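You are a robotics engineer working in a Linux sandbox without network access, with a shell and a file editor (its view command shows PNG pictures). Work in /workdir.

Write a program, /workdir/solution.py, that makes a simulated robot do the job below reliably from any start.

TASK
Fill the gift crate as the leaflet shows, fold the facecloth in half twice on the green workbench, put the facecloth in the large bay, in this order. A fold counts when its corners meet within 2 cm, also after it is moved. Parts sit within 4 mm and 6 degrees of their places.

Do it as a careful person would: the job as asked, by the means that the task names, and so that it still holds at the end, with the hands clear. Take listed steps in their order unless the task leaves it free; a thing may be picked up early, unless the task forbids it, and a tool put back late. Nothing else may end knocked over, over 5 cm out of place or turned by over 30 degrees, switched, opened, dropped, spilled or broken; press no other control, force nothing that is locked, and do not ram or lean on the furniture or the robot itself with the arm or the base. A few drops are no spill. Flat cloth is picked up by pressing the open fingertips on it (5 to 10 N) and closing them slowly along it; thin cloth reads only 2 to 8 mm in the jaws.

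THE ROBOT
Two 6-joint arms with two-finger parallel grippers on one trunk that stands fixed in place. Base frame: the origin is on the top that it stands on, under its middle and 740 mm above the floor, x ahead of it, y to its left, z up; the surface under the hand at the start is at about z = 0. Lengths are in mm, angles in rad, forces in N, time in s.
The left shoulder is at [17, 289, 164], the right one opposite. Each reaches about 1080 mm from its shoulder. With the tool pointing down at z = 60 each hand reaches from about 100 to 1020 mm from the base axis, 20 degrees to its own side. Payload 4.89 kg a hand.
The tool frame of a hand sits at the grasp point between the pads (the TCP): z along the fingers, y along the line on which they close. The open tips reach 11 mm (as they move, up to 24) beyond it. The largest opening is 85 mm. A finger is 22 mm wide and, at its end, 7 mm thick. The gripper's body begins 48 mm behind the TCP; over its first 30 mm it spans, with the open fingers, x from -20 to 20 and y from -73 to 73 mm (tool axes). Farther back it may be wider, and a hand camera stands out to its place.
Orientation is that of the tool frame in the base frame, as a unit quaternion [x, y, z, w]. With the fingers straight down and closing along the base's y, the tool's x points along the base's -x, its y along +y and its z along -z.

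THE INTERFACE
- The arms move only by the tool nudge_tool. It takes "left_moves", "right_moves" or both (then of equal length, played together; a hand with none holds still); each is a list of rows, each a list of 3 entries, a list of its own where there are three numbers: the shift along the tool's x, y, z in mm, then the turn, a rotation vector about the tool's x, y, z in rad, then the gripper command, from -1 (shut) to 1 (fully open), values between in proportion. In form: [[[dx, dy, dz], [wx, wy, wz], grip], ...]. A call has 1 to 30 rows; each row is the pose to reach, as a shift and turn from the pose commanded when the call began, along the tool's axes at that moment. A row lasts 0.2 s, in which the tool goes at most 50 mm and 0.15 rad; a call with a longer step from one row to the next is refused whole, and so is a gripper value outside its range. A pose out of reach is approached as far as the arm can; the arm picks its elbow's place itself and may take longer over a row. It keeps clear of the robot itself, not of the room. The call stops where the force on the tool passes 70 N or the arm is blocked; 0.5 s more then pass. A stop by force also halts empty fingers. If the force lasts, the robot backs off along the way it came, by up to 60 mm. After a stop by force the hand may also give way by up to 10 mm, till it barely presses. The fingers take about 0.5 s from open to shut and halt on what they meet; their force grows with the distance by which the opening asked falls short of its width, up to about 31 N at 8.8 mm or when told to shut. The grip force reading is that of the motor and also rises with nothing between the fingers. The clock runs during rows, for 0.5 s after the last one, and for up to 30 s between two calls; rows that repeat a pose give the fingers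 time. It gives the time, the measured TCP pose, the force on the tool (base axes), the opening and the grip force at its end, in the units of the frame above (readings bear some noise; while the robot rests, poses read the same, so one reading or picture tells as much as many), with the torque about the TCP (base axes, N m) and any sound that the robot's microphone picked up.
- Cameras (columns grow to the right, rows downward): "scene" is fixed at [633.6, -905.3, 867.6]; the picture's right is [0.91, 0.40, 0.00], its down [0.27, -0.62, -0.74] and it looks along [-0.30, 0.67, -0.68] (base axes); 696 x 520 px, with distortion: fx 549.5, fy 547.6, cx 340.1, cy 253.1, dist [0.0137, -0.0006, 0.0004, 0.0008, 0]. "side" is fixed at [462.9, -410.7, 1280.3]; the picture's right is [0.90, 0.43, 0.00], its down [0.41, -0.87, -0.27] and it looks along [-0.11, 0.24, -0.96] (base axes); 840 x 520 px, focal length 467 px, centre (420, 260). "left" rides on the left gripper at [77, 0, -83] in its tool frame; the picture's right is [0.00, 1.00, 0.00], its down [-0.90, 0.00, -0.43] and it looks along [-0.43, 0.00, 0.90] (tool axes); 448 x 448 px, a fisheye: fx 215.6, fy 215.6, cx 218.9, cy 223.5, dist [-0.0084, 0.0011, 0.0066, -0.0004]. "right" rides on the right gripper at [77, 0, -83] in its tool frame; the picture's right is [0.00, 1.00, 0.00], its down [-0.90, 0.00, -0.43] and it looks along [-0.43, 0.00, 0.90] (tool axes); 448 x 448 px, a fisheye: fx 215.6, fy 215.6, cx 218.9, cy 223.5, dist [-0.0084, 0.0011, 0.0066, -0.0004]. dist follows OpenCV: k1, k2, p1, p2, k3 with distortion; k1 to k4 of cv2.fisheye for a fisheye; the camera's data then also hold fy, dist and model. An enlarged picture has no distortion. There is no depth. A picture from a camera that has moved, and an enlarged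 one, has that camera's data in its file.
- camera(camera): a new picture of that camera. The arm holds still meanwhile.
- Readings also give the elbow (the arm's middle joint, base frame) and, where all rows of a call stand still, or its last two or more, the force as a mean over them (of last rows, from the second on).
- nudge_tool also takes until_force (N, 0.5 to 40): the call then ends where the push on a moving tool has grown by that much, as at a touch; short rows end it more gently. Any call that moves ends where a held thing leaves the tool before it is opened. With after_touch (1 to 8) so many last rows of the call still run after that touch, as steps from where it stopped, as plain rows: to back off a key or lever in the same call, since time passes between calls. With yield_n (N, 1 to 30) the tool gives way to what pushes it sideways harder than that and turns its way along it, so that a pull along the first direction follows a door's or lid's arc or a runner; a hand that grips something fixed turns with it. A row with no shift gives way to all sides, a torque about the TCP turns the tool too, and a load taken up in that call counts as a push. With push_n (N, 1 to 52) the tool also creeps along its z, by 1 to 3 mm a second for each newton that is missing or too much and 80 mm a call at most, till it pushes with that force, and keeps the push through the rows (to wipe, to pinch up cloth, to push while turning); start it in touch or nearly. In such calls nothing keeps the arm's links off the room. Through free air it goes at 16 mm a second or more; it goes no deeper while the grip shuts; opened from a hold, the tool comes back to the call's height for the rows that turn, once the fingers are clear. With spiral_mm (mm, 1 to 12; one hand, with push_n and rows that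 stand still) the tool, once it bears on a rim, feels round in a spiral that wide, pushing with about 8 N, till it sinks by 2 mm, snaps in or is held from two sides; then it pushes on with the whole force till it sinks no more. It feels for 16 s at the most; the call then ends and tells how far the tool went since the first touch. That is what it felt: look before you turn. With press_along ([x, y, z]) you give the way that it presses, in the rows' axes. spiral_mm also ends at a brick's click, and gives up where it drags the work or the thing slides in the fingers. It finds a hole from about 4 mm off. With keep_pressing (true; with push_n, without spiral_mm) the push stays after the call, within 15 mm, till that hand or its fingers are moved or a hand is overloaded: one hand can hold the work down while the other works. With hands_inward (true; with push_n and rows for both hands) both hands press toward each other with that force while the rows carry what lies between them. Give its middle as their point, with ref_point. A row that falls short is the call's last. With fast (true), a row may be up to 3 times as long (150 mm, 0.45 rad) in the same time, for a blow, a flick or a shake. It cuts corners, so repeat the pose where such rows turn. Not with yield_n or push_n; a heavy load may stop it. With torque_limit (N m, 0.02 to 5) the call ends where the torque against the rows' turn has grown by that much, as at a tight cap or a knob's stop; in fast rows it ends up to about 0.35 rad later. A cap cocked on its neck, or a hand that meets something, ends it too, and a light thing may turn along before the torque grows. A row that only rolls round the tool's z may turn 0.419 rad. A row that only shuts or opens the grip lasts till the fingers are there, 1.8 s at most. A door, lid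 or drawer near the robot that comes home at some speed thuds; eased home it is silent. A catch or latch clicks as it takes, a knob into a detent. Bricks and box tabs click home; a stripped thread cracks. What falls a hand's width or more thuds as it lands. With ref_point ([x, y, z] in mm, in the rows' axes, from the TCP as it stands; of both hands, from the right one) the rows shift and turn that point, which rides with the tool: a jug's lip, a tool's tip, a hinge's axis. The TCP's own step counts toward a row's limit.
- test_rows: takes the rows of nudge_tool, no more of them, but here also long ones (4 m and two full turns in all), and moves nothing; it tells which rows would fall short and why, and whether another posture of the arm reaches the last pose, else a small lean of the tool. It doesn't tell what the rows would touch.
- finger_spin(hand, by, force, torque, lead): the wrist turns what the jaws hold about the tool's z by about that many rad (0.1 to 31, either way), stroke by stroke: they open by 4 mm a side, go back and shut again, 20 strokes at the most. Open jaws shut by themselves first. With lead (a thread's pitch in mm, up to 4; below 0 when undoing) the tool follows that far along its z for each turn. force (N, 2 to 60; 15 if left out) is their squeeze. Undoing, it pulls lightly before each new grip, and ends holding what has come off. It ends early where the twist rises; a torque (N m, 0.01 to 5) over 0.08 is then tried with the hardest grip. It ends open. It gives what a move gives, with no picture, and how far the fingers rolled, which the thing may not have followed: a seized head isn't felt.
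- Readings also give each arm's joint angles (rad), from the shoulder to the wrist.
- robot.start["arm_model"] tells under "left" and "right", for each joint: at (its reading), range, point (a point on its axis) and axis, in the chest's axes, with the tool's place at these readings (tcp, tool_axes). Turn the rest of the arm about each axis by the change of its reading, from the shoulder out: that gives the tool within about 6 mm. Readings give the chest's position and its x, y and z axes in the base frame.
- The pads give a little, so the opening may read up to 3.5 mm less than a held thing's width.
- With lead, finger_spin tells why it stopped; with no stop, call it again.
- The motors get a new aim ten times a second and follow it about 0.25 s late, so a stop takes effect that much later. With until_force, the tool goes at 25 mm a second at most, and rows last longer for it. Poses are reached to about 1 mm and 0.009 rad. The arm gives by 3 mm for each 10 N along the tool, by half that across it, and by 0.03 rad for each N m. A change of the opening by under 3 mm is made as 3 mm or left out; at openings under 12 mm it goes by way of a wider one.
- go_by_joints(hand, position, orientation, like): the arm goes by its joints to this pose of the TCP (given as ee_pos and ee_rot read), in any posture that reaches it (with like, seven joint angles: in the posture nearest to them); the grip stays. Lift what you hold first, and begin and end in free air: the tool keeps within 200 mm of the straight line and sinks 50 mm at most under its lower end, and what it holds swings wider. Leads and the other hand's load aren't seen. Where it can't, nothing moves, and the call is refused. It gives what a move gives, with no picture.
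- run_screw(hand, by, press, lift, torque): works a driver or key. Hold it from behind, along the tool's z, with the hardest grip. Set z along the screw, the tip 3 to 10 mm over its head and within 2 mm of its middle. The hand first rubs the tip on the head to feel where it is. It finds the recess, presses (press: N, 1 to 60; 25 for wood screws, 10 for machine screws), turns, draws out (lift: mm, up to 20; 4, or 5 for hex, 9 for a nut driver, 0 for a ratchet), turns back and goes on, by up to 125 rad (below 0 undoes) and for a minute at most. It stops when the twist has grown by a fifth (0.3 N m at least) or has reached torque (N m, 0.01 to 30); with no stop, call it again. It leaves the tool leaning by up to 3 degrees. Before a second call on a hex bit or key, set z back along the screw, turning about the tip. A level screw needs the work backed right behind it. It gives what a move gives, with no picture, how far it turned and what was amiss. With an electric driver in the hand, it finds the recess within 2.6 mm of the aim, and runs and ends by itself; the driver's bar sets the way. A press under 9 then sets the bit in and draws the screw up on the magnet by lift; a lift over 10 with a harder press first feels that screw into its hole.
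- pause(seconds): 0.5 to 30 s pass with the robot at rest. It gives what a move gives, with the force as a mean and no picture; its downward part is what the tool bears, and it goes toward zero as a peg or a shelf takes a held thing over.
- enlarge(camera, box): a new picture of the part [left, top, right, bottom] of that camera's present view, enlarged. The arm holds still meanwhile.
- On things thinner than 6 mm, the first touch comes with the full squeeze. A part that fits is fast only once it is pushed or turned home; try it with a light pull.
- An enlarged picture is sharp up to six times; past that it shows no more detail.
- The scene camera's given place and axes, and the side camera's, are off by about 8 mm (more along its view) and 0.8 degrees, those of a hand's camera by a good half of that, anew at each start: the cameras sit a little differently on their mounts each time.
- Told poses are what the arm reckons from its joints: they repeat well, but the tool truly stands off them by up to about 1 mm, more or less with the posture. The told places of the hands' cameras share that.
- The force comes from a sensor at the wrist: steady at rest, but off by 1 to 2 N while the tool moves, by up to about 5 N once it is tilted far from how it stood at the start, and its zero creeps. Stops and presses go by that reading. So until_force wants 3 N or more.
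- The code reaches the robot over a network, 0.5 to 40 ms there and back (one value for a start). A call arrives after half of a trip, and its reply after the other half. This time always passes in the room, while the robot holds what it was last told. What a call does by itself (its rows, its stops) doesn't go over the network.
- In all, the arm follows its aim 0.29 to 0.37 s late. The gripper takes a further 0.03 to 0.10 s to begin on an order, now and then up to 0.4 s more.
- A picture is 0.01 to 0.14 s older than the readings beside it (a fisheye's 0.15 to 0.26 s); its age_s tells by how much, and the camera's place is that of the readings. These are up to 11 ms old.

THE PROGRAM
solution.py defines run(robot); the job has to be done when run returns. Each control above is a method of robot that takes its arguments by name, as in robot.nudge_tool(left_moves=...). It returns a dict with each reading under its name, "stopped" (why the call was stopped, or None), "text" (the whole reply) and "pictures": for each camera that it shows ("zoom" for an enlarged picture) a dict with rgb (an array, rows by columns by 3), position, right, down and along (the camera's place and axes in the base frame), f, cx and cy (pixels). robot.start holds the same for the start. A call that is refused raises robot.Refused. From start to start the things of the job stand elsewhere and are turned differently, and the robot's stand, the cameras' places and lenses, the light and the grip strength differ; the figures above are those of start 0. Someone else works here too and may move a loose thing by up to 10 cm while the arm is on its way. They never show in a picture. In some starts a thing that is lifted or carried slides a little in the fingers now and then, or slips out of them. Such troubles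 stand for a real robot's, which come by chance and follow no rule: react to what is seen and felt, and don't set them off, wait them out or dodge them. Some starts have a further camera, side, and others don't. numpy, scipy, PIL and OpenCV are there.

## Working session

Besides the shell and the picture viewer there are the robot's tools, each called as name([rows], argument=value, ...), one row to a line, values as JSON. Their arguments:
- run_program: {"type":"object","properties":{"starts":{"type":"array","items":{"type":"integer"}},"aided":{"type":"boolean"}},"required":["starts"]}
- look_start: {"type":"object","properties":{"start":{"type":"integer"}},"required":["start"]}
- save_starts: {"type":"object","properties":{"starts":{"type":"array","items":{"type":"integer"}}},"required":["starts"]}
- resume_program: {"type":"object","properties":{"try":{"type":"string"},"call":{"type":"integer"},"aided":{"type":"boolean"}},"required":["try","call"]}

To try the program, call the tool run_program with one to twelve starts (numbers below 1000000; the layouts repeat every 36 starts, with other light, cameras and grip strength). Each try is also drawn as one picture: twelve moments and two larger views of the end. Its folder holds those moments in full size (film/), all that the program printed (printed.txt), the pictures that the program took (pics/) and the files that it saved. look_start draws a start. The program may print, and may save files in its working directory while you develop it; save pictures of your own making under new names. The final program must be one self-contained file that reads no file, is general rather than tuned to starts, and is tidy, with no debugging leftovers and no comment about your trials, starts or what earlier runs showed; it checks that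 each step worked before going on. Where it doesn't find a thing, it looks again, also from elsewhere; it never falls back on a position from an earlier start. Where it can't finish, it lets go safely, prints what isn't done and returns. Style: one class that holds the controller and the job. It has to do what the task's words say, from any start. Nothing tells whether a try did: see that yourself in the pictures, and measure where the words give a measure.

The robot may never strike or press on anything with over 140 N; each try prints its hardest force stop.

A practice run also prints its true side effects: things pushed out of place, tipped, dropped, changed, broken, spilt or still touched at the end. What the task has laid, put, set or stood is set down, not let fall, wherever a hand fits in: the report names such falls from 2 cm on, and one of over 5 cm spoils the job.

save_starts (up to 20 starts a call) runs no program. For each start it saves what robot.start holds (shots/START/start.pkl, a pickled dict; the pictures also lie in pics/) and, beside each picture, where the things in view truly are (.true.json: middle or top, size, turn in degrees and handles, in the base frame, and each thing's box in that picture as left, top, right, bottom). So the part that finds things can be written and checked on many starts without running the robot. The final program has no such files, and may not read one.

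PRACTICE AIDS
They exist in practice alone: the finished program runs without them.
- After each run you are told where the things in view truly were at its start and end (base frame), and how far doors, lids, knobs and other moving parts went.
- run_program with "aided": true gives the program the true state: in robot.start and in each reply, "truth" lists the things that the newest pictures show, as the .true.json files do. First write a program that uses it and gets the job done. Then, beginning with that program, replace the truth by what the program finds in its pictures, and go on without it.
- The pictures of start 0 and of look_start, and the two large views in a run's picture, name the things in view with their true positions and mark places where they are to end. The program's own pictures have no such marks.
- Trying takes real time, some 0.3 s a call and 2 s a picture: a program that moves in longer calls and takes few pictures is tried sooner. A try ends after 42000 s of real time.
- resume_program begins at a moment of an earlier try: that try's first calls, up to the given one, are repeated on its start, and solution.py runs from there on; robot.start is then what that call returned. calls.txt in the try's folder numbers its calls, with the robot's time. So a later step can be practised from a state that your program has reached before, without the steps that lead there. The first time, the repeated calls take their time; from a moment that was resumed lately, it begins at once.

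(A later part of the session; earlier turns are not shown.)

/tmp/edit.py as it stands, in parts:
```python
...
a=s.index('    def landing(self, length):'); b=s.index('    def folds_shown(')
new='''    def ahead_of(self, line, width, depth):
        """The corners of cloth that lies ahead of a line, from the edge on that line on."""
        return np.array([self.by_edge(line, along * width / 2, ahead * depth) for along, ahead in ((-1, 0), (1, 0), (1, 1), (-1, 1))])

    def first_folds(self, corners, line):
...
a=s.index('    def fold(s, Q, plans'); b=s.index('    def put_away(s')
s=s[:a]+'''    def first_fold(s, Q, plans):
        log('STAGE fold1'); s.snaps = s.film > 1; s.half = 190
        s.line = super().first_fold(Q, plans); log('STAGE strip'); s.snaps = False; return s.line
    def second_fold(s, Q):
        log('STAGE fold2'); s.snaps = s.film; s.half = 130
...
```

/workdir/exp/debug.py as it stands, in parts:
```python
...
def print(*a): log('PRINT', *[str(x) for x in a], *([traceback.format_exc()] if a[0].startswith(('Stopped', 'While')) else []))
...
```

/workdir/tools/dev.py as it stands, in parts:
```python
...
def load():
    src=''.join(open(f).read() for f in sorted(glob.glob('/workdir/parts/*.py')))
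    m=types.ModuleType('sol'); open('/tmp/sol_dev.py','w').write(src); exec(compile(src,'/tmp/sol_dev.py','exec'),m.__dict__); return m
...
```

```bash
cd /workdir/tools; cat vs.py | head -20; rm -f ../view/a.png; python3 vv.py 2>&1 | head -5; cat vv.py
```

```text
from dev import *
# vs.py colour scale run:ids ...  picture beside its colour match
ims=[]
for a in sys.argv[3:]:
    r,ids=a.split(':'); s=int(r.split('start')[1]); j=job(s%36)
    for i in ids.split(','):
        v=pickle.load(open('/workdir/runs/%s/v%03d.pkl'%(r,int(i)),'rb')); j.gain=v['gain']; im=bgr(v); m=j.shade(v,sys.argv[1])
        cv2.putText(im,'s%d %s'%(s,i),(3,16),0,.55,(0,0,255),2); ims+=[im,np.repeat((m*255).astype(np.uint8)[...,None],3,2)]
montage(ims,4,'/workdir/view/a.png',float(sys.argv[2])); print(ims[0].shape)
Traceback (most recent call last):
  File "/workdir/tools/vv.py", line 3, in <module>
    run='/workdir/runs/'+sys.argv[1]; s=int(run.split('start')[1].split('_')[0]); j=job(s%36 if s>=40 else s); ims=[]
                         ~~~~~~~~^^^
IndexError: list index out of range
from dev import *
# vv.py run ncols scale ids...   draws the views with the things known at that time
run='/workdir/runs/'+sys.argv[1]; s=int(run.split('start')[1].split('_')[0]); j=job(s%36 if s>=40 else s); ims=[]
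for i in sys.argv[4:]:
    v=pickle.load(open(run+'/v%03d.pkl'%int(i),'rb')); j.mount=v['mount']
    th=[t for n,t in v['things'].items()]
    h=v['held'][v['camera']]
    if h: th.append(dict(h,place=v['tool'][0]+v['tool'][1]@h['place'],axes=v['tool'][1]@h['axes']))
    im=draw(j,v,th) if not i.startswith('0') else bgr(v)
    cv2.putText(im,i+' '+v['camera']+' '+v['tag'].split('/')[-1],(3,16),0,.55,(0,0,255),2); ims.append(im)
montage(ims,int(sys.argv[2]),'/workdir/view/a.png',float(sys.argv[3])); print(ims[0].shape)
```

```bash
cd /workdir/tools; python3 - <<'E'
import pickle,cv2,numpy as np
ims=[]
for s,ids in ((38,(82,83)),(28,(77,78))):
    for i in ids:
        v=pickle.load(open('/workdir/runs/055_start%d/v%03d.pkl'%(s,i),'rb')); ims.append(cv2.resize(v['rgb'][:,:,::-1],(480,480))); print(v['gap'],v['tool'][0])
cv2.imwrite('../view/a.png',np.vstack([np.hstack(ims[:2]),np.hstack(ims[2:])]))
E
```

```text
85.1 [ 507.2 -261.   165.4]
55.2 [ 432.7 -273.6  111.6]
84.7 [ 641.9 -173.2  163.7]
54.8 [ 560.2 -199.4  111.5]
```

View /workdir/view/a.png

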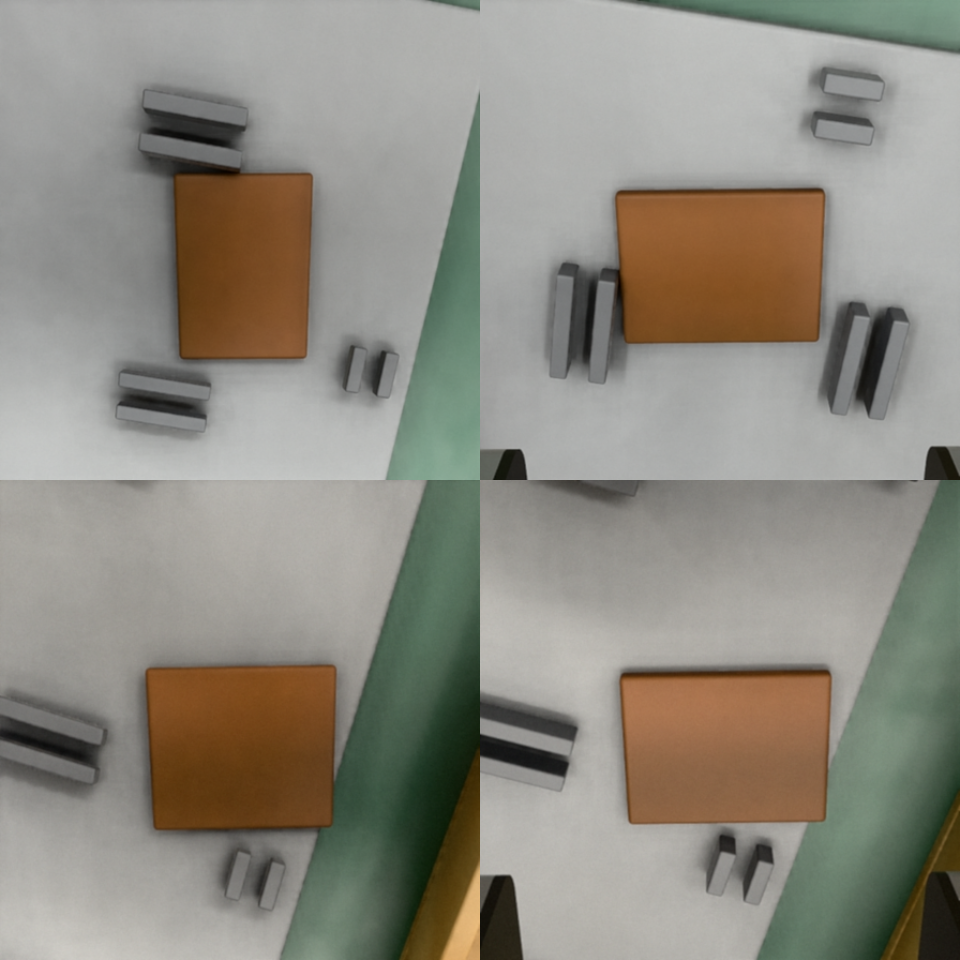

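```bash
cd /workdir; cat parts/27_find.py | sed -n 1,160p | grep -n -A32 "def rests" | cut -c1-170; grep -l "left the tool" runs/*/log.txt | while read f; do echo -n "$f: "; grep -B8 "STOP.*left the tool" $f | grep -E "> (seat|lift|hand_over|take|slide|first|second|place|spread)|left the tool" | cut -c1-130 | tail -4 | tr -s ' ' | tr '\n' '|'; echo; done | cut -c1-420 | tail -30
```

```text
91:    def rests(self, thing):
92-        """Whether a part could be where it seems to be: on the bench, and not just drawn on the leaflet."""
93-        return (-12.0 < self.corners(thing)[:, 2].min() < CRATE_RIM + 15.0 and self.bench_room(thing["place"]) > -10.0
94-                and not self.inside(self.things["leaflet"], thing["place"] * [1.0, 1.0, 0.0] + UP * 20.0, -2.0))
95-
96-    def settled(self, thing, views, reach):
97-        """A loose part fitted freely or as resting squarely on the bench or the board, whichever the views bear out."""
98-        thing = self.slid(self.fit(thing, views, reach, SLACK_NEAR), views)
99-        up = thing["axes"][2]
100-        if thing["kind"] in BOTTLES and abs(up[2]) < 0.7:
101-            square = self.unit(up * [1.0, 1.0, 0.0])
102-        else:
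103-            square = np.sign(up) * (np.abs(up) == np.abs(up).max())
104-        squared = dict(thing, axes=self.turn(np.cross(thing["axes"] @ square, UP)) @ thing["axes"])
105-        lowest = self.corners(squared)[:, 2].min()
106-        fits = [self.fit(dict(squared, place=thing["place"] + UP * (z - lowest)), views, reach, SLACK_RESTING)
107-                for z in np.linspace(0.0, BOARD_TOP, 3)]
108-        best = max(fits, key=lambda thing: thing["support"])
109-        free = max((self.fit(guess, views, reach, SLACK_NEAR) for guess in (thing, best)), key=lambda thing: thing["support"])
110-        return free if free["support"] > best["support"] + 0.06 and self.corners(free)[:, 2].min() > -3.0 else best
111-
112-    def slid(self, thing, views):
113-        """A long divider shifted along itself to where the views show its ends; any other thing as it is."""
114-        if thing["kind"] != "long":
115-            return thing
116-        length, _, height = DIVIDERS["long"]
117-        along = np.arange(-220.0, 220.5, 1.0)
118-        lines = self.placed(thing, [[[x, 0.0, z] for x in along] for z in (3.0 - height, height - 3.0)])
119-        brown = np.nan_to_num(self.evidence(views, lines, "brown").min(axis=0) - 0.4)
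120-        shifts = np.arange(-70.0, 70.5, 1.0)
121-        beyond = np.abs(along - shifts[:, None]) - length
122-        scores = (-np.sign(beyond) * (np.abs(beyond) < 25.0)) @ brown - 0.03 * np.abs(shifts)
123-        return dict(thing, place=self.placed(thing, [shifts[scores.argmax()], 0.0, 0.0]))
runs/009_start4/log.txt:  > take call 321 t 421.3 right pink@[518.2, -403.2, 35.4] z[0.027, -0.005, 1.0] yaw-4.5 sup0.87 .. [519.49, -403.37, 84.34, 0.0| > seat call 327 t 430.2 right ['pink', -97.0, -100.0, 0.0] 1| STOP 329 stopped in row 12 (right hand): the held thing left the tool; the commanded pose is now th [471.6, -163.3, 210.5, -0|
runs/012_start4/log.txt:  STOP 335 the held thing left the tool; the commanded pose [598.3, -260.3, 110.0, -0.02, -0.01, 0.01] [-0.9, -0.2, 0.8]|
runs/013_start11/log.txt:  STOP 122 the held thing left the tool; the commanded pose [467.8, -341.4, 139.7, 0.01, -0.01, -1.57] [-0.3, 0.0, -0.8]| > take call 388 t 598.1 right blue@[550.3, -409.5, 47.1] z[0.0, 0.001, 1.0] yaw-15.0 sup0.61 .. [550.31, -409.52, 92.86, -0.0,| > seat call 394 t 607.7 right ['blue', -97.0, 100.0, 0.0] 1| STOP 396 the held thing left the tool; the commanded pose [488.1, -239.7, 232.3, -0.
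runs/031_start2/log.txt:  STOP 90 the held thing left the tool; the commanded pose [498.6, 354.8, 237.3, 0.0, -0.0, -1.38] [1.2, 0.4, -0.1] [545.1, 111.4|
runs/031_start8/log.txt:  STOP 88 the held thing left the tool; the commanded pose [364.7, 458.8, 85.2, 0.0, -0.0, -1.75] [-0.6, -0.7, -0.3] [318.9, 206.|
runs/035_start3/log.txt:  STOP 147 the held thing left the tool; the commanded pose [359.3, 290.3, 48.3, -0.14, 0.07, -2.0] [-0.1, -0.3, 0.5] [327.2, 205|
runs/043_start12/log.txt:  STOP 172 the held thing left the tool; the commanded pose [351.9, 337.5, 166.6, -0.15, 1.3, -1.54] [1.6, -1.9, -1.6] [320.0, 23|
runs/053_start1/log.txt:  > take call 283 t 385.4 right orange@[569.6, -469.5, 19.7] z[-0.119, -0.993, -0.0] yaw173.1 sup0.57 .. [572.86, -448.27, 33.95| > hand_over call 289 t 396.0 right| STOP 291 the held thing left the tool; the commanded pose [533.8, -342.3, 261.7, 0.16, -0.12, -0.98] [-0.2, -0.8, 0.0]|
runs/053_start17/log.txt:  STOP 142 the held thing left the tool; the commanded pose [450.3, -389.6, 151.7, 0.0, -0.0, -1.58] [0.2, -0.2, 0.4]| > take call 182 t 285.6 right short@[648.4, -389.9, 26.0] z[-0.0, 0.0, 1.0] yaw89.8 sup0.95 .. [648.45, -389.91, 46.0, -0.0, -| > seat call 188 t 295.1 right ['short', -97.0, -25.0, 0.0] 1| STOP 190 the held thing left the tool; the commanded pose [564.6, -284.9, 155.7, 0.0, 
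runs/053_start25/log.txt:  > seat call 219 t 337.7 right ['short', -97.0, 75.0, 0.0] 1| STOP 239 the held thing left the tool; the commanded pose [416.4, 35.4, 67.1, -0.01, 0.04, -0.0] [-0.4, 0.5, -0.2]|
runs/053_start7/log.txt:  > take call 280 t 405.1 right teal@[308.5, -355.5, 51.9] z[0.0, 0.002, 1.0] yaw1.9 sup0.90 .. [308.52, -355.41, 107.04, -0.0, | STOP 286 the held thing left the tool; the commanded pose [308.9, -355.6, 217.1, 0.0, -0.0, -0.36] [0.4, 0.0, -1.0]|
runs/054_start17/log.txt:  > take call 269 t 389.2 right teal@[668.8, -624.4, 47.9] z[0.001, -0.0, 1.0] yaw0.6 sup0.91 .. [668.89, -624.38, 103.01, 0.0, | > seat call 275 t 398.4 right ['teal', -97.0, -50.0, 0.0] 1| STOP 276 the held thing left the tool; the commanded pose [601.9, -482.5, 242.5, -0.01, 0.0, 0.23] [0.3, 0.1, 0.4]|
runs/054_start2/log.txt:  STOP 677 the held thing left the tool; the commanded pose [425.0, 440.1, 277.6, -0.01, 0.0, -1.4] [1.0, -1.0, 0.4] [458.0, 217.|
runs/054_start21/log.txt:  > take call 409 t 747.7 right pink@[398.3, -378.8, 43.7] z[0.026, 0.013, 1.0] yaw5.2 sup0.89 .. [399.57, -378.19, 92.63, -0.01| > seat call 415 t 756.9 right ['pink', -97.0, -100.0, 0.0] 1| STOP 416 the held thing left the tool; the commanded pose [399.7, -305.4, 201.7, -0.02, 0.02, 0.31] [-0.2, -0.3, -1.1]| STOP 710 the held thing left the tool; the commanded pose [246.0, 260.0, 77.5, -0.1
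runs/054_start37/log.txt:  > take call 49 t 104.5 right long@[548.6, -181.7, 18.0] z[0.0, 0.0, 1.0] yaw179.7 sup0.69 .. [548.63, -181.68, 38.0, -0.0, 0.0| > seat call 55 t 113.5 right ['long', -72.0, 0.0, 1.57] 1| STOP 56 the held thing left the tool; the commanded pose [507.1, -58.2, 147.6, -0.0, 0.01, 1.11] [0.2, -0.1, -0.3]|
runs/055_start1/log.txt:  > lift call 343 t 483.6 blue 0| > take call 347 t 490.3 right blue@[599.1, -310.4, 47.1] z[-0.0, 0.0, 1.0] yaw17.4 sup0.75 .. [599.1, -310.35, 92.93, -0.0, | > seat call 353 t 499.6 right ['blue', -97.0, 100.0, 0.0] 1| STOP 354 the held thing left the tool; the commanded pose [550.9, -173.7, 232.8, -0.01, -0.01, 0.75] [0.6, -0.5, -0.5]|
runs/055_start10/log.txt:  > hand_over call 340 t 448.0 right| > take call 346 t 462.2 left purple@[587.6, -66.1, 173.8] z[0.499, 0.492, 0.713] yaw45.2 sup0.00 .. [605.65, -48.24, 199.67, -| > seat call 353 t 474.6 left ['purple', -97.0, 50.0, 0.0] 0| STOP 354 the held thing left the tool; the commanded pose [583.7, -33.8, 199.4, -0.46, 0.47, 0.43] [1.8, -0.5, 2.3]|
runs/055_start27/log.txt:  STOP 711 the held thing left the tool; the commanded pose [440.2, 379.8, 305.6, 0.0, -0.0, -1.57] [-1.0, -0.1, 0.8]|
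runs/055_start28/log.txt:  STOP 61 the held thing left the tool; the commanded pose [467.7, -10.3, 103.7, 0.01, -0.0, 1.56] [-0.5, -0.3, -0.3]| > take call 144 t 208.5 right short@[581.8, -241.7, 24.9] z[0.024, 0.007, 1.0] yaw89.9 sup0.97 .. [582.22, -241.59, 44.92, -| > seat call 150 t 217.2 right ['short', -97.0, 25.0, 0.0] 1| STOP 151 the held thing left the tool; the commanded pose [522.3, -130.9, 155.2, -0.0, 0.
runs/055_start38/log.txt:  > take call 85 t 140.2 right short@[402.0, -291.6, 25.7] z[-0.016, 0.009, 1.0] yaw89.8 sup0.94 .. [401.64, -291.44, 45.74, -| > seat call 91 t 148.8 right ['short', -97.0, -75.0, 0.0] 1| STOP 92 the held thing left the tool; the commanded pose [403.3, -187.2, 155.2, -0.02, -0.01, -0.9] [0.3, 0.3, -0.2]|
```

```bash
cd /workdir; for s in 27 16; do echo == $s; grep -E "PRINT|STAGE|KEY|SOUND" runs/055_start$s/log.txt | cut -c1-150 | tr '\n' '|'; echo; done; grep -B3 -A12 "slide_leaflet call 384" runs/055_start36/log.txt | cut -c1-240 | head -30; cat exp/f3.py
```

```text
== 27
KEY 5|PRINT Trying again: the fingers did not get the short divider|STAGE spread 417|STAGE spread 437|STAGE tug 454|STAGE spread 464|STAGE peel 480|STAGE spread 495|STAGE peel 510|STAGE spread 525|STAGE fold1 541|STAGE fold2 568|STAGE back 580|STAGE fold2 587|STAGE away 607|STAGE tug 626|STAGE peel 640|STAGE spread 656|STAGE peel 673|STAGE tug 691|STAGE peel 702|STAGE spread 719|STAGE peel 737|STAGE spread 752|PRINT Stopped: time Traceback (most recent call last):|PRINT Not done: fold the facecloth and put it in the large bay|
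== 16
KEY 5|STAGE spread 425|STAGE fold1 441|PRINT Trying again: the hands cannot take the facecloth where it lies|STAGE tug 443|STAGE spread 453|STAGE spread 471|STAGE fold1 486|STAGE fold2 513|STAGE back 525|STAGE fold2 532|STAGE back 544|STAGE peel 551|STAGE fold1 566|STAGE fold2 593|STAGE back 605|STAGE fold2 612|STAGE away 632|STAGE tug 649|STAGE peel 663|STAGE spread 679|STAGE peel 696|STAGE spread 711|STAGE fold1 726|STAGE fold2 753|STAGE back 765|STAGE fold2 772|STAGE back 784|STAGE fold2 791|STAGE back 803|PRINT Stopped: time Traceback (most recent call last):|PRINT Not done: fold the facecloth and put it in the large bay|
    raise RuntimeError(f"the {hand} arm was stopped: {self.now['stopped']}")
RuntimeError: the left arm was stopped: it cannot get there

> slide_leaflet call 384 t 575.5 [204.6, -104.83, -0.18]
  > back_out call 384 t 575.5 left
   shut [117.7, -148.5, 265.3, -0.11, -0.48, 1.35] 0.0 [0.4, 1.1, -0.3]
  > measure_leaflet call 392 t 597.8 right
     note v141 leaflet leaflet@[266.9, -204.5, 0.0] z[0.0, 0.0, 1.0] yaw-9.8 sup0.56
  = True
> slide_leaflet call 396 t 602.5 [204.6, -104.83, -0.18]
   shut [214.0, -240.7, 264.7, -0.09, -0.48, 1.4] 2.8 [0.4, 1.1, 0.6]
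  > measure_leaflet call 402 t 619.3 right
     note v142 leaflet leaflet@[199.7, -104.9, 0.0] z[0.0, 0.0, 1.0] yaw-10.2 sup0.67
  = True
PRINT Not done: fold the facecloth and put it in the large bay
END 405 628.3

class Ex(Cl):
    shown = ('HEM_SLACK', 'STRIP_FLAP')
    bays = 0
    def fill_crate(s):
        try: super().fill_crate(); log('CRATE done', s.now['time_s'])
        except Exception:
            log('CRATE failed', traceback.format_exc()); s.empty_hands()
        s.until = s.now['time_s'] + 1100
    def second_fold(s, Q):
        globals()['TWO_LAYERS'] = 99. if s.packets == 0 and s.key % 2 == 0 else 5.6
        r = super().second_fold(Q)
        if not r: log('STAGE back', s.calls)
        return r
    def accept(s, stage, apart, allowed):
        if stage == 'bay':
            s.bays += 1
            if s.bays == 1 and s.key % 4 == 1: return False
        return apart <= allowed
def run(robot):
    s = Ex(robot); s.key = int(abs(robot.start['left_ee_pos'][0]) * 10) % 12; log('KEY', s.key)
    try: s.run()
    except Exception: log(traceback.format_exc())
    log('END', s.calls, s.now['time_s'])
```

```bash
cd /workdir; sed -n 1,330p parts/40_cloth.py
```

```text
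    # ------------------------------------------------------------------ seeing the cloth

    def find_cloth(self):
        """The middle of the cloth, searched for from one place after another."""
        for eye in ((480.0, 330.0), (560.0, 150.0), (420.0, 520.0), (520.0, -80.0)):
            self.travel("left", self.over("left", eye, 540.0, 0.0, 0.3), gap=FULL_GAP)
            view = self.look("left")
            self.widen_bench(view)
            for pixels in self.blobs(view, "pink", 7000.0, 150000.0):
                return self.on_level(view, pixels.mean(axis=0), 10.0) * [1.0, 1.0, 0.0]
        raise RuntimeError("the facecloth was not found")

    def cloth_outline(self, view, level):
        """The outline of the cloth on a level, anticlockwise in steps of 2 mm; None unless the view shows all of it."""
        pink = cv2.resize(self.shade(view, "pink"), None, fx=2, fy=2, interpolation=cv2.INTER_LINEAR) > 0.5
        contours = cv2.findContours(cv2.morphologyEx(pink.astype(np.uint8), cv2.MORPH_OPEN, np.ones((3, 3))),
                                    cv2.RETR_EXTERNAL, cv2.CHAIN_APPROX_NONE)[0]
        if not contours:
            return None
        outline = self.on_level(view, (max(contours, key=cv2.contourArea)[:, 0] - 0.5) / 2, level)
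        area = cv2.contourArea(outline[:, :2].astype(np.float32), True)
        if abs(area) < 7000.0 or not self.visible(view, outline).all():
            return None
        outline = ndimage.gaussian_filter1d(outline[::int(np.sign(area))], 1.5, axis=0, mode="wrap") * [1.0, 1.0, 0.0]
        closed = np.r_[outline, outline[:1]]
        run = np.r_[0.0, np.cumsum(np.linalg.norm(np.diff(closed, axis=0), axis=1))]
        return np.stack([np.interp(np.arange(0.0, run[-1], 2.0), run, column) for column in closed.T], axis=1)

    def see_cloth(self, half=230.0, level=4.0):
        """Look at the cloth from above and give its outline."""
        self.park("right")
        for _ in range(4):
            middle = self.find_cloth() if self.cloth is None else self.cloth
            eyes = [middle + [x, 0.0, z] for z in (500.0, 440.0) for x in (0.0, -60.0, 60.0, -120.0)]
            views = self.look_from("left", eyes, self.patch(middle, half, half), 0.0)
            outline = self.cloth_outline(views[0], level) if views else None
            self.cloth = None if outline is None else (outline.min(axis=0) + outline.max(axis=0)) / 2
            if outline is not None and np.linalg.norm(self.cloth - middle) < 70.0:
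                return outline
            half = 270.0
        raise RuntimeError("the facecloth cannot be made out")

    def tip(self, outline, index):
        """An outline at one of its places: the lines to both sides, and how much it looks like a corner of the cloth."""
        sides, crookedness = {}, 0.0
        for sense in (1, -1):
            points = outline[(index + sense * np.arange(3, 24)) % len(outline)]
            way = np.linalg.svd(points - points.mean(axis=0), full_matrices=False)[2][0]
            sides[sense] = way * np.sign(way @ (points[-1] - points[0]))
            crookedness += np.std(points @ np.cross(UP, way))
        angle = (self.bearing(sides[-1]) - self.bearing(sides[1])) % (2 * np.pi)
        return {"index": index, "point": outline[index], "sides": sides, "angle": angle,
                "merit": -abs(angle - np.pi / 2) - 0.3 * crookedness}

    @staticmethod
    def inner_angles(outline):
        angles = 0.0
        for steps in (6, 14):
            ahead, behind = np.roll(outline, -steps, axis=0) - outline, np.roll(outline, steps, axis=0) - outline
            angles = angles + (np.arctan2(behind[:, 1], behind[:, 0]) - np.arctan2(ahead[:, 1], ahead[:, 0])) % (2 * np.pi) / 2
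        return angles

    def cloth_tips(self, outline):
        """The pointed places of an outline, the likeliest corner first."""
        angles = self.inner_angles(outline)
        indices = np.flatnonzero((angles == ndimage.minimum_filter1d(angles, 21, mode="wrap")) & (angles < 2.45))
        return sorted((self.tip(outline, index) for index in indices), key=lambda tip: -tip["merit"])

    def neighbours(self, outline):
        """Pairs of places that may be the two ends of one edge, the likeliest first; the outline runs from the one to the other.

        A hem that lies free is as long as the cloth is wide, and has no notch where other folds come over it.
        """
        tips, pairs, notches = self.cloth_tips(outline), [], np.maximum(self.inner_angles(outline) - np.pi - 0.2, 0.0)
        ends = list(itertools.permutations(tips, 2))
        ends += [(tip, self.tip(outline, (tip["index"] + sense * 125) % len(outline)))[::sense] for tip in tips[:2] for sense in (1, -1)]
        for first, second in ends:
            steps = np.arange(1 + (second["index"] - first["index"]) % len(outline))
            if 130.0 < np.linalg.norm(second["point"] - first["point"]) < CLOTH_SIDE + 25.0:
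                worse, better = sorted((first["merit"], second["merit"]))
                pairs.append((0.7 * worse + 1.5 * better - abs(2.0 * len(steps) - CLOTH_SIDE) / 70.0
                              - 2.0 * notches[(first["index"] + steps) % len(outline)].max(), first, second))
        return [pair[1:] for pair in sorted(pairs, key=lambda pair: -pair[0])]

    @staticmethod
    def share(outline):
        """How much of the spread cloth's area an outline covers."""
        return cv2.contourArea(outline[:, :2].astype(np.float32)) / CLOTH_SIDE**2

    @staticmethod
    def rectangle(outline):
        """The places where an outline comes nearest to the corners of its bounding rectangle, and how well it fills that."""
        points = outline[:, :2].astype(np.float32)
        frame = cv2.minAreaRect(points)
        indices = np.sort(cdist(cv2.boxPoints(frame), points).argmin(axis=1))
        return outline[indices], cv2.contourArea(points) / np.prod(frame[1])

    # ------------------------------------------------------------------ handling the cloth with both hands

    def pinch_place(self, tip, sense, inset):
        """Where the fingers pinch near a tip, and the way along the held edge, which leaves the tip in this sense."""
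        along = tip["sides"][sense]
        inward = self.turn(UP * sense * np.arctan2(inset, PINCH_ASIDE) * min(tip["angle"] / (np.pi / 2), 1.0)) @ along
        return tip["point"] + np.hypot(PINCH_ASIDE, inset) * inward, along

    def pinch_pose(self, hand, place, along, lean, tilt, flip=0):
        """The pose with the shut fingertips at a place, closing across a way, leant and then tilted."""
        axes = self.turn([*tilt, 0.0]) @ self.axes(self.at(place, None, self.bearing(along) + flip * np.pi, lean))
        return self.pose_of(hand, place - self.tip_reach(0.0) * axes[:, 2], axes)

    def cloth_room(self, hand, pose):
        return self.clearance(hand, pose, PINCH_GAP - 8.0, pinching=True)

    def leans(self, hand, place, along, free):
        """The leans that a hand may take: to pinch, or where its tilt is not free, only such as keep its fingertips level."""
        leans = [np.zeros(2)] + [self.lean_to(along, angle) for angle in (0.15, -0.15, 0.3, -0.3, 0.45, -0.45, 0.6, -0.6)]
        if free and place[2] > 50.0:
            leans += [self.lean_to(place - self.base(hand), angle) for angle in (0.15, 0.3, 0.45, 0.6)]
        if free and place[2] > 0.0:
            leans += [lean + self.lean_to(np.cross(UP, along), tilt) for lean in leans[:7] for tilt in (0.25, -0.25)]
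        return leans

    def stance(self, places, flips):
        """Poses of the hands for these places, ways and tilts, leant as little as will do; None if no lean helps."""
        options = [[(lean @ lean, hand, self.pinch_pose(hand, place, along, lean, tilt, flips[hand]), {}) for lean in self.leans(hand, place, along, not tilt.any())]
                   for hand, (place, along, tilt) in places.items()]
        for choice in sorted(itertools.product(*options), key=lambda choice: sum(option[0] for option in choice)):
            for _, hand, pose, known in choice:
                if not known:
                    known.update(clear=self.cloth_room(hand, pose) > 5.0, arm=self.arm_spheres(hand, pose, PINCH_GAP))
            if all(option[3]["clear"] for option in choice) and (len(choice) < 2 or self.spheres_apart(choice[0][3]["arm"], choice[1][3]["arm"]) > 32.0):
                return {hand: pose for _, hand, pose, _ in choice}
        return None

    def stances(self, stations, flips):
        """The stances at a row of stations; None unless they and the ways between them are clear."""
        found = []
        for places in stations:
            found.append(self.stance(places, flips))
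            if found[-1] is None:
                return None
        for before, after in zip(found, found[1:]):
            if any(abs(after[hand][5] - pose[5]) > np.pi for hand, pose in before.items()):
                return None
            for share in (0.25, 0.5, 0.75):
                poses = {hand: pose + share * (after[hand] - pose) for hand, pose in before.items()}
                if (min(self.cloth_room(hand, pose) for hand, pose in poses.items()) < 2.0
                        or (len(poses) > 1 and self.arms_apart(poses, PINCH_GAP) < 24.0)):
                    return None
        return found

    def edge(self, corners):
        """The edge from one corner to the next, as its middle and heading; ahead of it, to its left, lies the cloth."""
        return np.r_[(corners[0][:2] + corners[1][:2]) / 2, self.bearing(corners[1] - corners[0])]

    def by_edge(self, edge, along=0.0, ahead=0.0, height=0.0):
        return np.r_[edge[:2], height] + along * self.heading(edge[2]) + ahead * self.heading(edge[2] + np.pi / 2)

    def moved_edge(self, edge, along=0.0, ahead=0.0, turn=0.0):
        return np.r_[self.by_edge(edge, along, ahead)[:2], edge[2] + turn]

    def blend(self, first, second, share):
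        return first + share * (np.r_[second[:2], self.wrap(second[2], first[2])] - first)

    def station(self, offsets, edge, ahead, height, tilt=0.0):
        """The places of hands at these offsets along an edge, so far ahead of it and above it, with the fingertips swung ahead by the tilts."""
        return {hand: (self.by_edge(edge, offset, ahead, height), -np.copysign(1.0, offset) * self.heading(edge[2]),
                       self.lean_to(self.heading(edge[2] + np.pi / 2), angle))
                for (hand, offset), angle in zip(offsets.items(), np.broadcast_to(tilt, len(offsets)))}

    def plan_lead(self, stations, holding=False):
        """Stances for a row of stations, with the hands turned as they hold the cloth or else so that they lean least; None if there are none."""
        plans = filter(None, (self.stances(stations, dict(zip(HANDS, flips))) for flips in itertools.product((0, 1), repeat=2)))
        plans = [plan for plan in plans if not holding or all(abs(pose[5] - self.pose(hand)[5]) < 1.5 for hand, pose in plan[0].items())]
        return min(plans, default=None, key=lambda plan: sum(np.linalg.norm(pose[3:5]) for stance in plan for pose in stance.values()))

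    def in_reach(self, stances):
        """Whether the robot itself finds that its hands can go through these stances from where they stand."""
        moves = {}
        for hand in stances[0]:
            place, axes = self.tool(hand)
            moves[hand + "_moves"] = [self.row(hand, axes.T @ (stance[hand][:3] - place), Rotation.from_matrix(axes.T @ self.axes(stance[hand])).as_rotvec())
                                      for stance in stances]
        try:
            return "every row is in reach" in self.robot.test_rows(**moves)["text"]
        except self.robot.Refused:
            return False

    def begin_lead(self, plans, gap):
        """Bring the open hands over the start of the first of these plans that the robot can follow, and give that plan."""
        for plan in itertools.islice(plans, 6):
            self.come_over(plan["stances"][1], gap)
            if self.in_reach(plan["stances"]):
                return plan
        raise RuntimeError("the hands cannot take the facecloth where it lies")

    def course(self, hand, stations, lean, flip):
        """One hand's poses at a row of stations with one lean throughout, and its arm all along the way; None unless that is clear."""
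        poses = [self.pinch_pose(hand, place, along, self.lean_to(along, lean), tilt, flip) for place, along, tilt in (places[hand] for places in stations)]
        way = poses[::-1] + [pose + share * (after - pose) for pose, after in zip(poses, poses[1:]) for share in (1 / 3, 2 / 3)]
        if np.abs(np.diff(poses, axis=0)[:, 5]).max() > np.pi or not all(self.cloth_room(hand, pose) > 4.0 for pose in way):
            return None
        return {"hand": hand, "lean": lean, "poses": poses, "arms": [self.arm_spheres(hand, pose, PINCH_GAP) for pose in way]}

    def steady_leads(self, stations):
        """Rows of stances for a row of stations in which each hand keeps its lean, the least leant first."""
        options = []
        for hand in list(stations[0])[::-1]:
            courses = (self.course(hand, stations, lean, flip) for lean in (0.0, 0.15, -0.15, 0.3, -0.3, 0.45, -0.45, 0.6, -0.6) for flip in (0, 1))
            options.insert(0, list(filter(None, courses)))
            if not options[0]:
                return
        for choice in sorted(itertools.product(*options), key=lambda choice: sum(course["lean"]**2 for course in choice)):
            if len(choice) < 2 or all(self.spheres_apart(*arms) > 26.0 for arms in zip(choice[0]["arms"], choice[1]["arms"])):
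                yield [{course["hand"]: course["poses"][number] for course in choice} for number in range(len(stations))]

    def station_room(self, places):
        """The room of both arms at a station, with the leans that suit best."""
        options = []
        for hand, (place, along, tilt) in places.items():
            poses = {lean: self.pinch_pose(hand, place, along, self.lean_to(along, lean), tilt) for lean in (0.0, 0.2, 0.45)}
            options.append([(self.clearance(hand, pose, PINCH_GAP), lean, self.arm_spheres(hand, pose, PINCH_GAP)) for lean, pose in poses.items()])
        return max(min(left[0], right[0], self.spheres_apart(left[2], right[2]) - 25.0) - 10.0 * (left[1] + right[1])
                   if min(left[0], right[0]) > -50.0 else -100.0 for left, right in itertools.product(*options))

    def bench_free(self, line, depth):
        """How much bare bench lies around cloth of this depth that is laid ahead of a line."""
        others = np.r_[self.obstacles["crate"][::3], self.obstacles["leaflet"][:29], self.obstacles["leaflet"][28:260:29], self.rings([(0.0, 110.0)]) + self.base("left")]
        half, axes, middle = np.array([CLOTH_SIDE / 2, depth / 2]), self.turn(UP * line[2]), self.by_edge(line, 0.0, depth / 2)
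        return min(self.bench_room(middle + self.patch(0.0, *half) @ axes.T), (np.abs((others - middle) @ axes)[:, :2] - half).max(axis=1).min())

    def lane_station(self, lane, width, along, height):
        """Both hands across a lane, the right one near its edge."""
        return self.station({"left": width, "right": -0.0}, self.moved_edge(lane, along, PINCH_ASIDE, np.pi / 2), 0.0, height)

    def choose_lane(self):
        """The line on the left of the crate beside which the cloth can lie flat with the most room for both arms."""
        options = []
        for x, angle in itertools.product(np.arange(380.0, 560.0, 20.0), (0.0, -0.2, -0.4, -0.6, -0.8)):
            lanes = [np.array([x, self.things["crate"]["place"][1] + y, angle]) for y in np.arange(130.0, 340.0, 5.0)]
            for lane in [lane for lane in lanes if self.bench_free(lane, CLOTH_SIDE) > 15.0][:10:3]:
                room = 20.0
                for along, height in ((135.0, 0.0), (-115.0, 0.0), (175.0, 280.0), (-115.0, 90.0)):
                    room = min(room, self.station_room(self.lane_station(lane, CLOTH_SIDE - 2 * PINCH_ASIDE, along, height))) if room > -15.0 else room
                free = min(self.bench_free(lane, CLOTH_SIDE), 55.0)
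                options.append((room + 0.5 * free - np.linalg.norm(lane[:2] - self.base("right")[:2]) / 40.0, lane))
        if not options:
            raise RuntimeError("there is no room on the bench to fold the facecloth")
        return max(options, key=lambda option: option[0])[1]

    def strip_fits(self, hem):
        """Whether the hands can finish the first fold and make the second with the lower hem on this line."""
        return any(self.second_folds(self.ahead_of(hem, CLOTH_SIDE, 143.0))) and bool(self.plan_lead(self.return_path(hem)))

    def strip_lines(self):
        """Lines on the left of the crate along which the hems can lie after the first fold, the roomiest first."""
        options = []
        for x, angle in itertools.product(np.arange(320.0, 520.0, 20.0), (0.0, -0.2, -0.4, -0.6, -0.8)):
            lines = [np.array([x, self.things["crate"]["place"][1] + y, angle]) for y in np.arange(130.0, 340.0, 5.0)]
            for line in [line for line in lines if self.bench_free(line, CLOTH_SIDE / 2) > 26.0][:7:3]:
                stations = [self.station({"left": 50.0, "right": -50.0}, self.moved_edge(line, along, CLOTH_SIDE / 4, np.pi / 2), 0.0, height, LAYERS_TILT)
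                            for along, height in ((CLOTH_SIDE / 2 - 11.0, 0.0), (-CLOTH_SIDE / 2, 50.0))]
                room = min(self.station_room(places) for places in stations + self.return_path(line)[-2:-1])
                free = min(self.bench_free(line, CLOTH_SIDE / 2), 45.0)
                options.append((min(room, 40.0) + free - np.linalg.norm(line[:2] - self.base("right")[:2]) / 40.0, line))
        for _, line in sorted(options, key=lambda option: -option[0])[:16]:
            if all(self.strip_fits(self.moved_edge(line, *off)) for off in ((0.0, -8.0), (-10.0, 0.0), (10.0, 0.0), (0.0, 8.0))):
                yield line

    def make_room_to_fold(self):
        """Choose where to fold. If the leaflet would be in the way there, it is slid to the right, just past the foot of that arm."""
        spots = [np.array([self.base("right")[0] + 178.0, self.leaflet_home[1] - aside, 0.0]) for aside in (110.0, 180.0, 50.0, 240.0)]
        for spot in [self.leaflet_home] + spots:
            if not self.leaflet_is_at(spot):
                leaflet, way = self.things["leaflet"], self.leaflet_way(spot)
                self.note_leaflet(spot)
                enough = way and len(list(itertools.islice(self.strip_lines(), 3))) == 3
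                self.note("leaflet", leaflet)
                if not enough or not self.slide_leaflet(spot):
                    continue
            self.strips = list(itertools.islice(self.strip_lines(), 4))
            if len(self.strips) > 2:
                break
        self.strips = self.strips or list(itertools.islice(self.strip_lines(), 4))
        if not self.strips:
            raise RuntimeError("there is no room on the bench to fold the facecloth")
        self.lane = self.choose_lane()

    def lead(self, stances, step=22.0):
        paths = {hand: [self.pose(hand)] for hand in stances[0]}
        for stance, (hand, path) in itertools.product(stances, paths.items()):
            path.append(self.near(stance[hand], path[-1]))
        if not self.drive({hand: path[1:] for hand, path in paths.items()}, step=step):
            raise RuntimeError(f"the arms were stopped: {self.now['stopped']}")

    def carry(self, stances, step=22.0):
        self.lead(stances, step)
        if any(self.opening(hand) < 1.0 for hand in stances[0]):
            raise RuntimeError("the fingers do not hold the facecloth")

    def moved(self, stance, shift):
        return {hand: self.shifted(pose, shift) for hand, pose in stance.items()}

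    def come_over(self, high, gap):
        for hand in high:
            self.travel(hand, high[hand], gap=gap)

    def touch(self, low):
        """Bring the open fingertips down on the cloth."""
        self.lead([self.moved(low, UP * 30.0)], 30.0)
        for hand, pose in low.items():
            self.move(hand, self.near(self.shifted(pose, -UP * 12.0), self.pose(hand)), step=4.0, until_force=4.0)

    def work_jaws(self, hands, gap, still, **options):
        """Open or shut the fingers slowly; the finger on one side stays where it is."""
        moves, first = {hand + "_moves": [] for hand in hands}, dict(self.gap)
        for share, hand in itertools.product(np.arange(-3, 13) / 8, hands):
            self.gap[hand] = first[hand] + (gap - first[hand]) * float(np.clip(share - 0.125, 0.0, 1.0))
            shift = np.sign(self.tool(hand)[1][:, 1] @ still) * (first[hand] - gap) / 2
            moves[hand + "_moves"].append(self.row(hand, (0.0, np.clip(share, 0.0, 1.0) * shift, 0.0)))
        if self.call("nudge_tool", **moves, **options)["stopped"]:
            self.set_gap(hands, gap, rows=2)

    def release_path(self, line, ahead, height, way=1.0):
        """Stops that set a held edge down at a place before a line, and then sweep the flap that was in the fingers onward."""
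        return [(line, ahead + way * onward, height + rise) for onward, rise in ((0.0, 0.0), (14.0, 1.0), (26.0, 14.0), (28.0, 85.0))]

    def lay_down(self, stances):
        """Go through stances that end with those of a release path, and let the cloth go on the way."""
```

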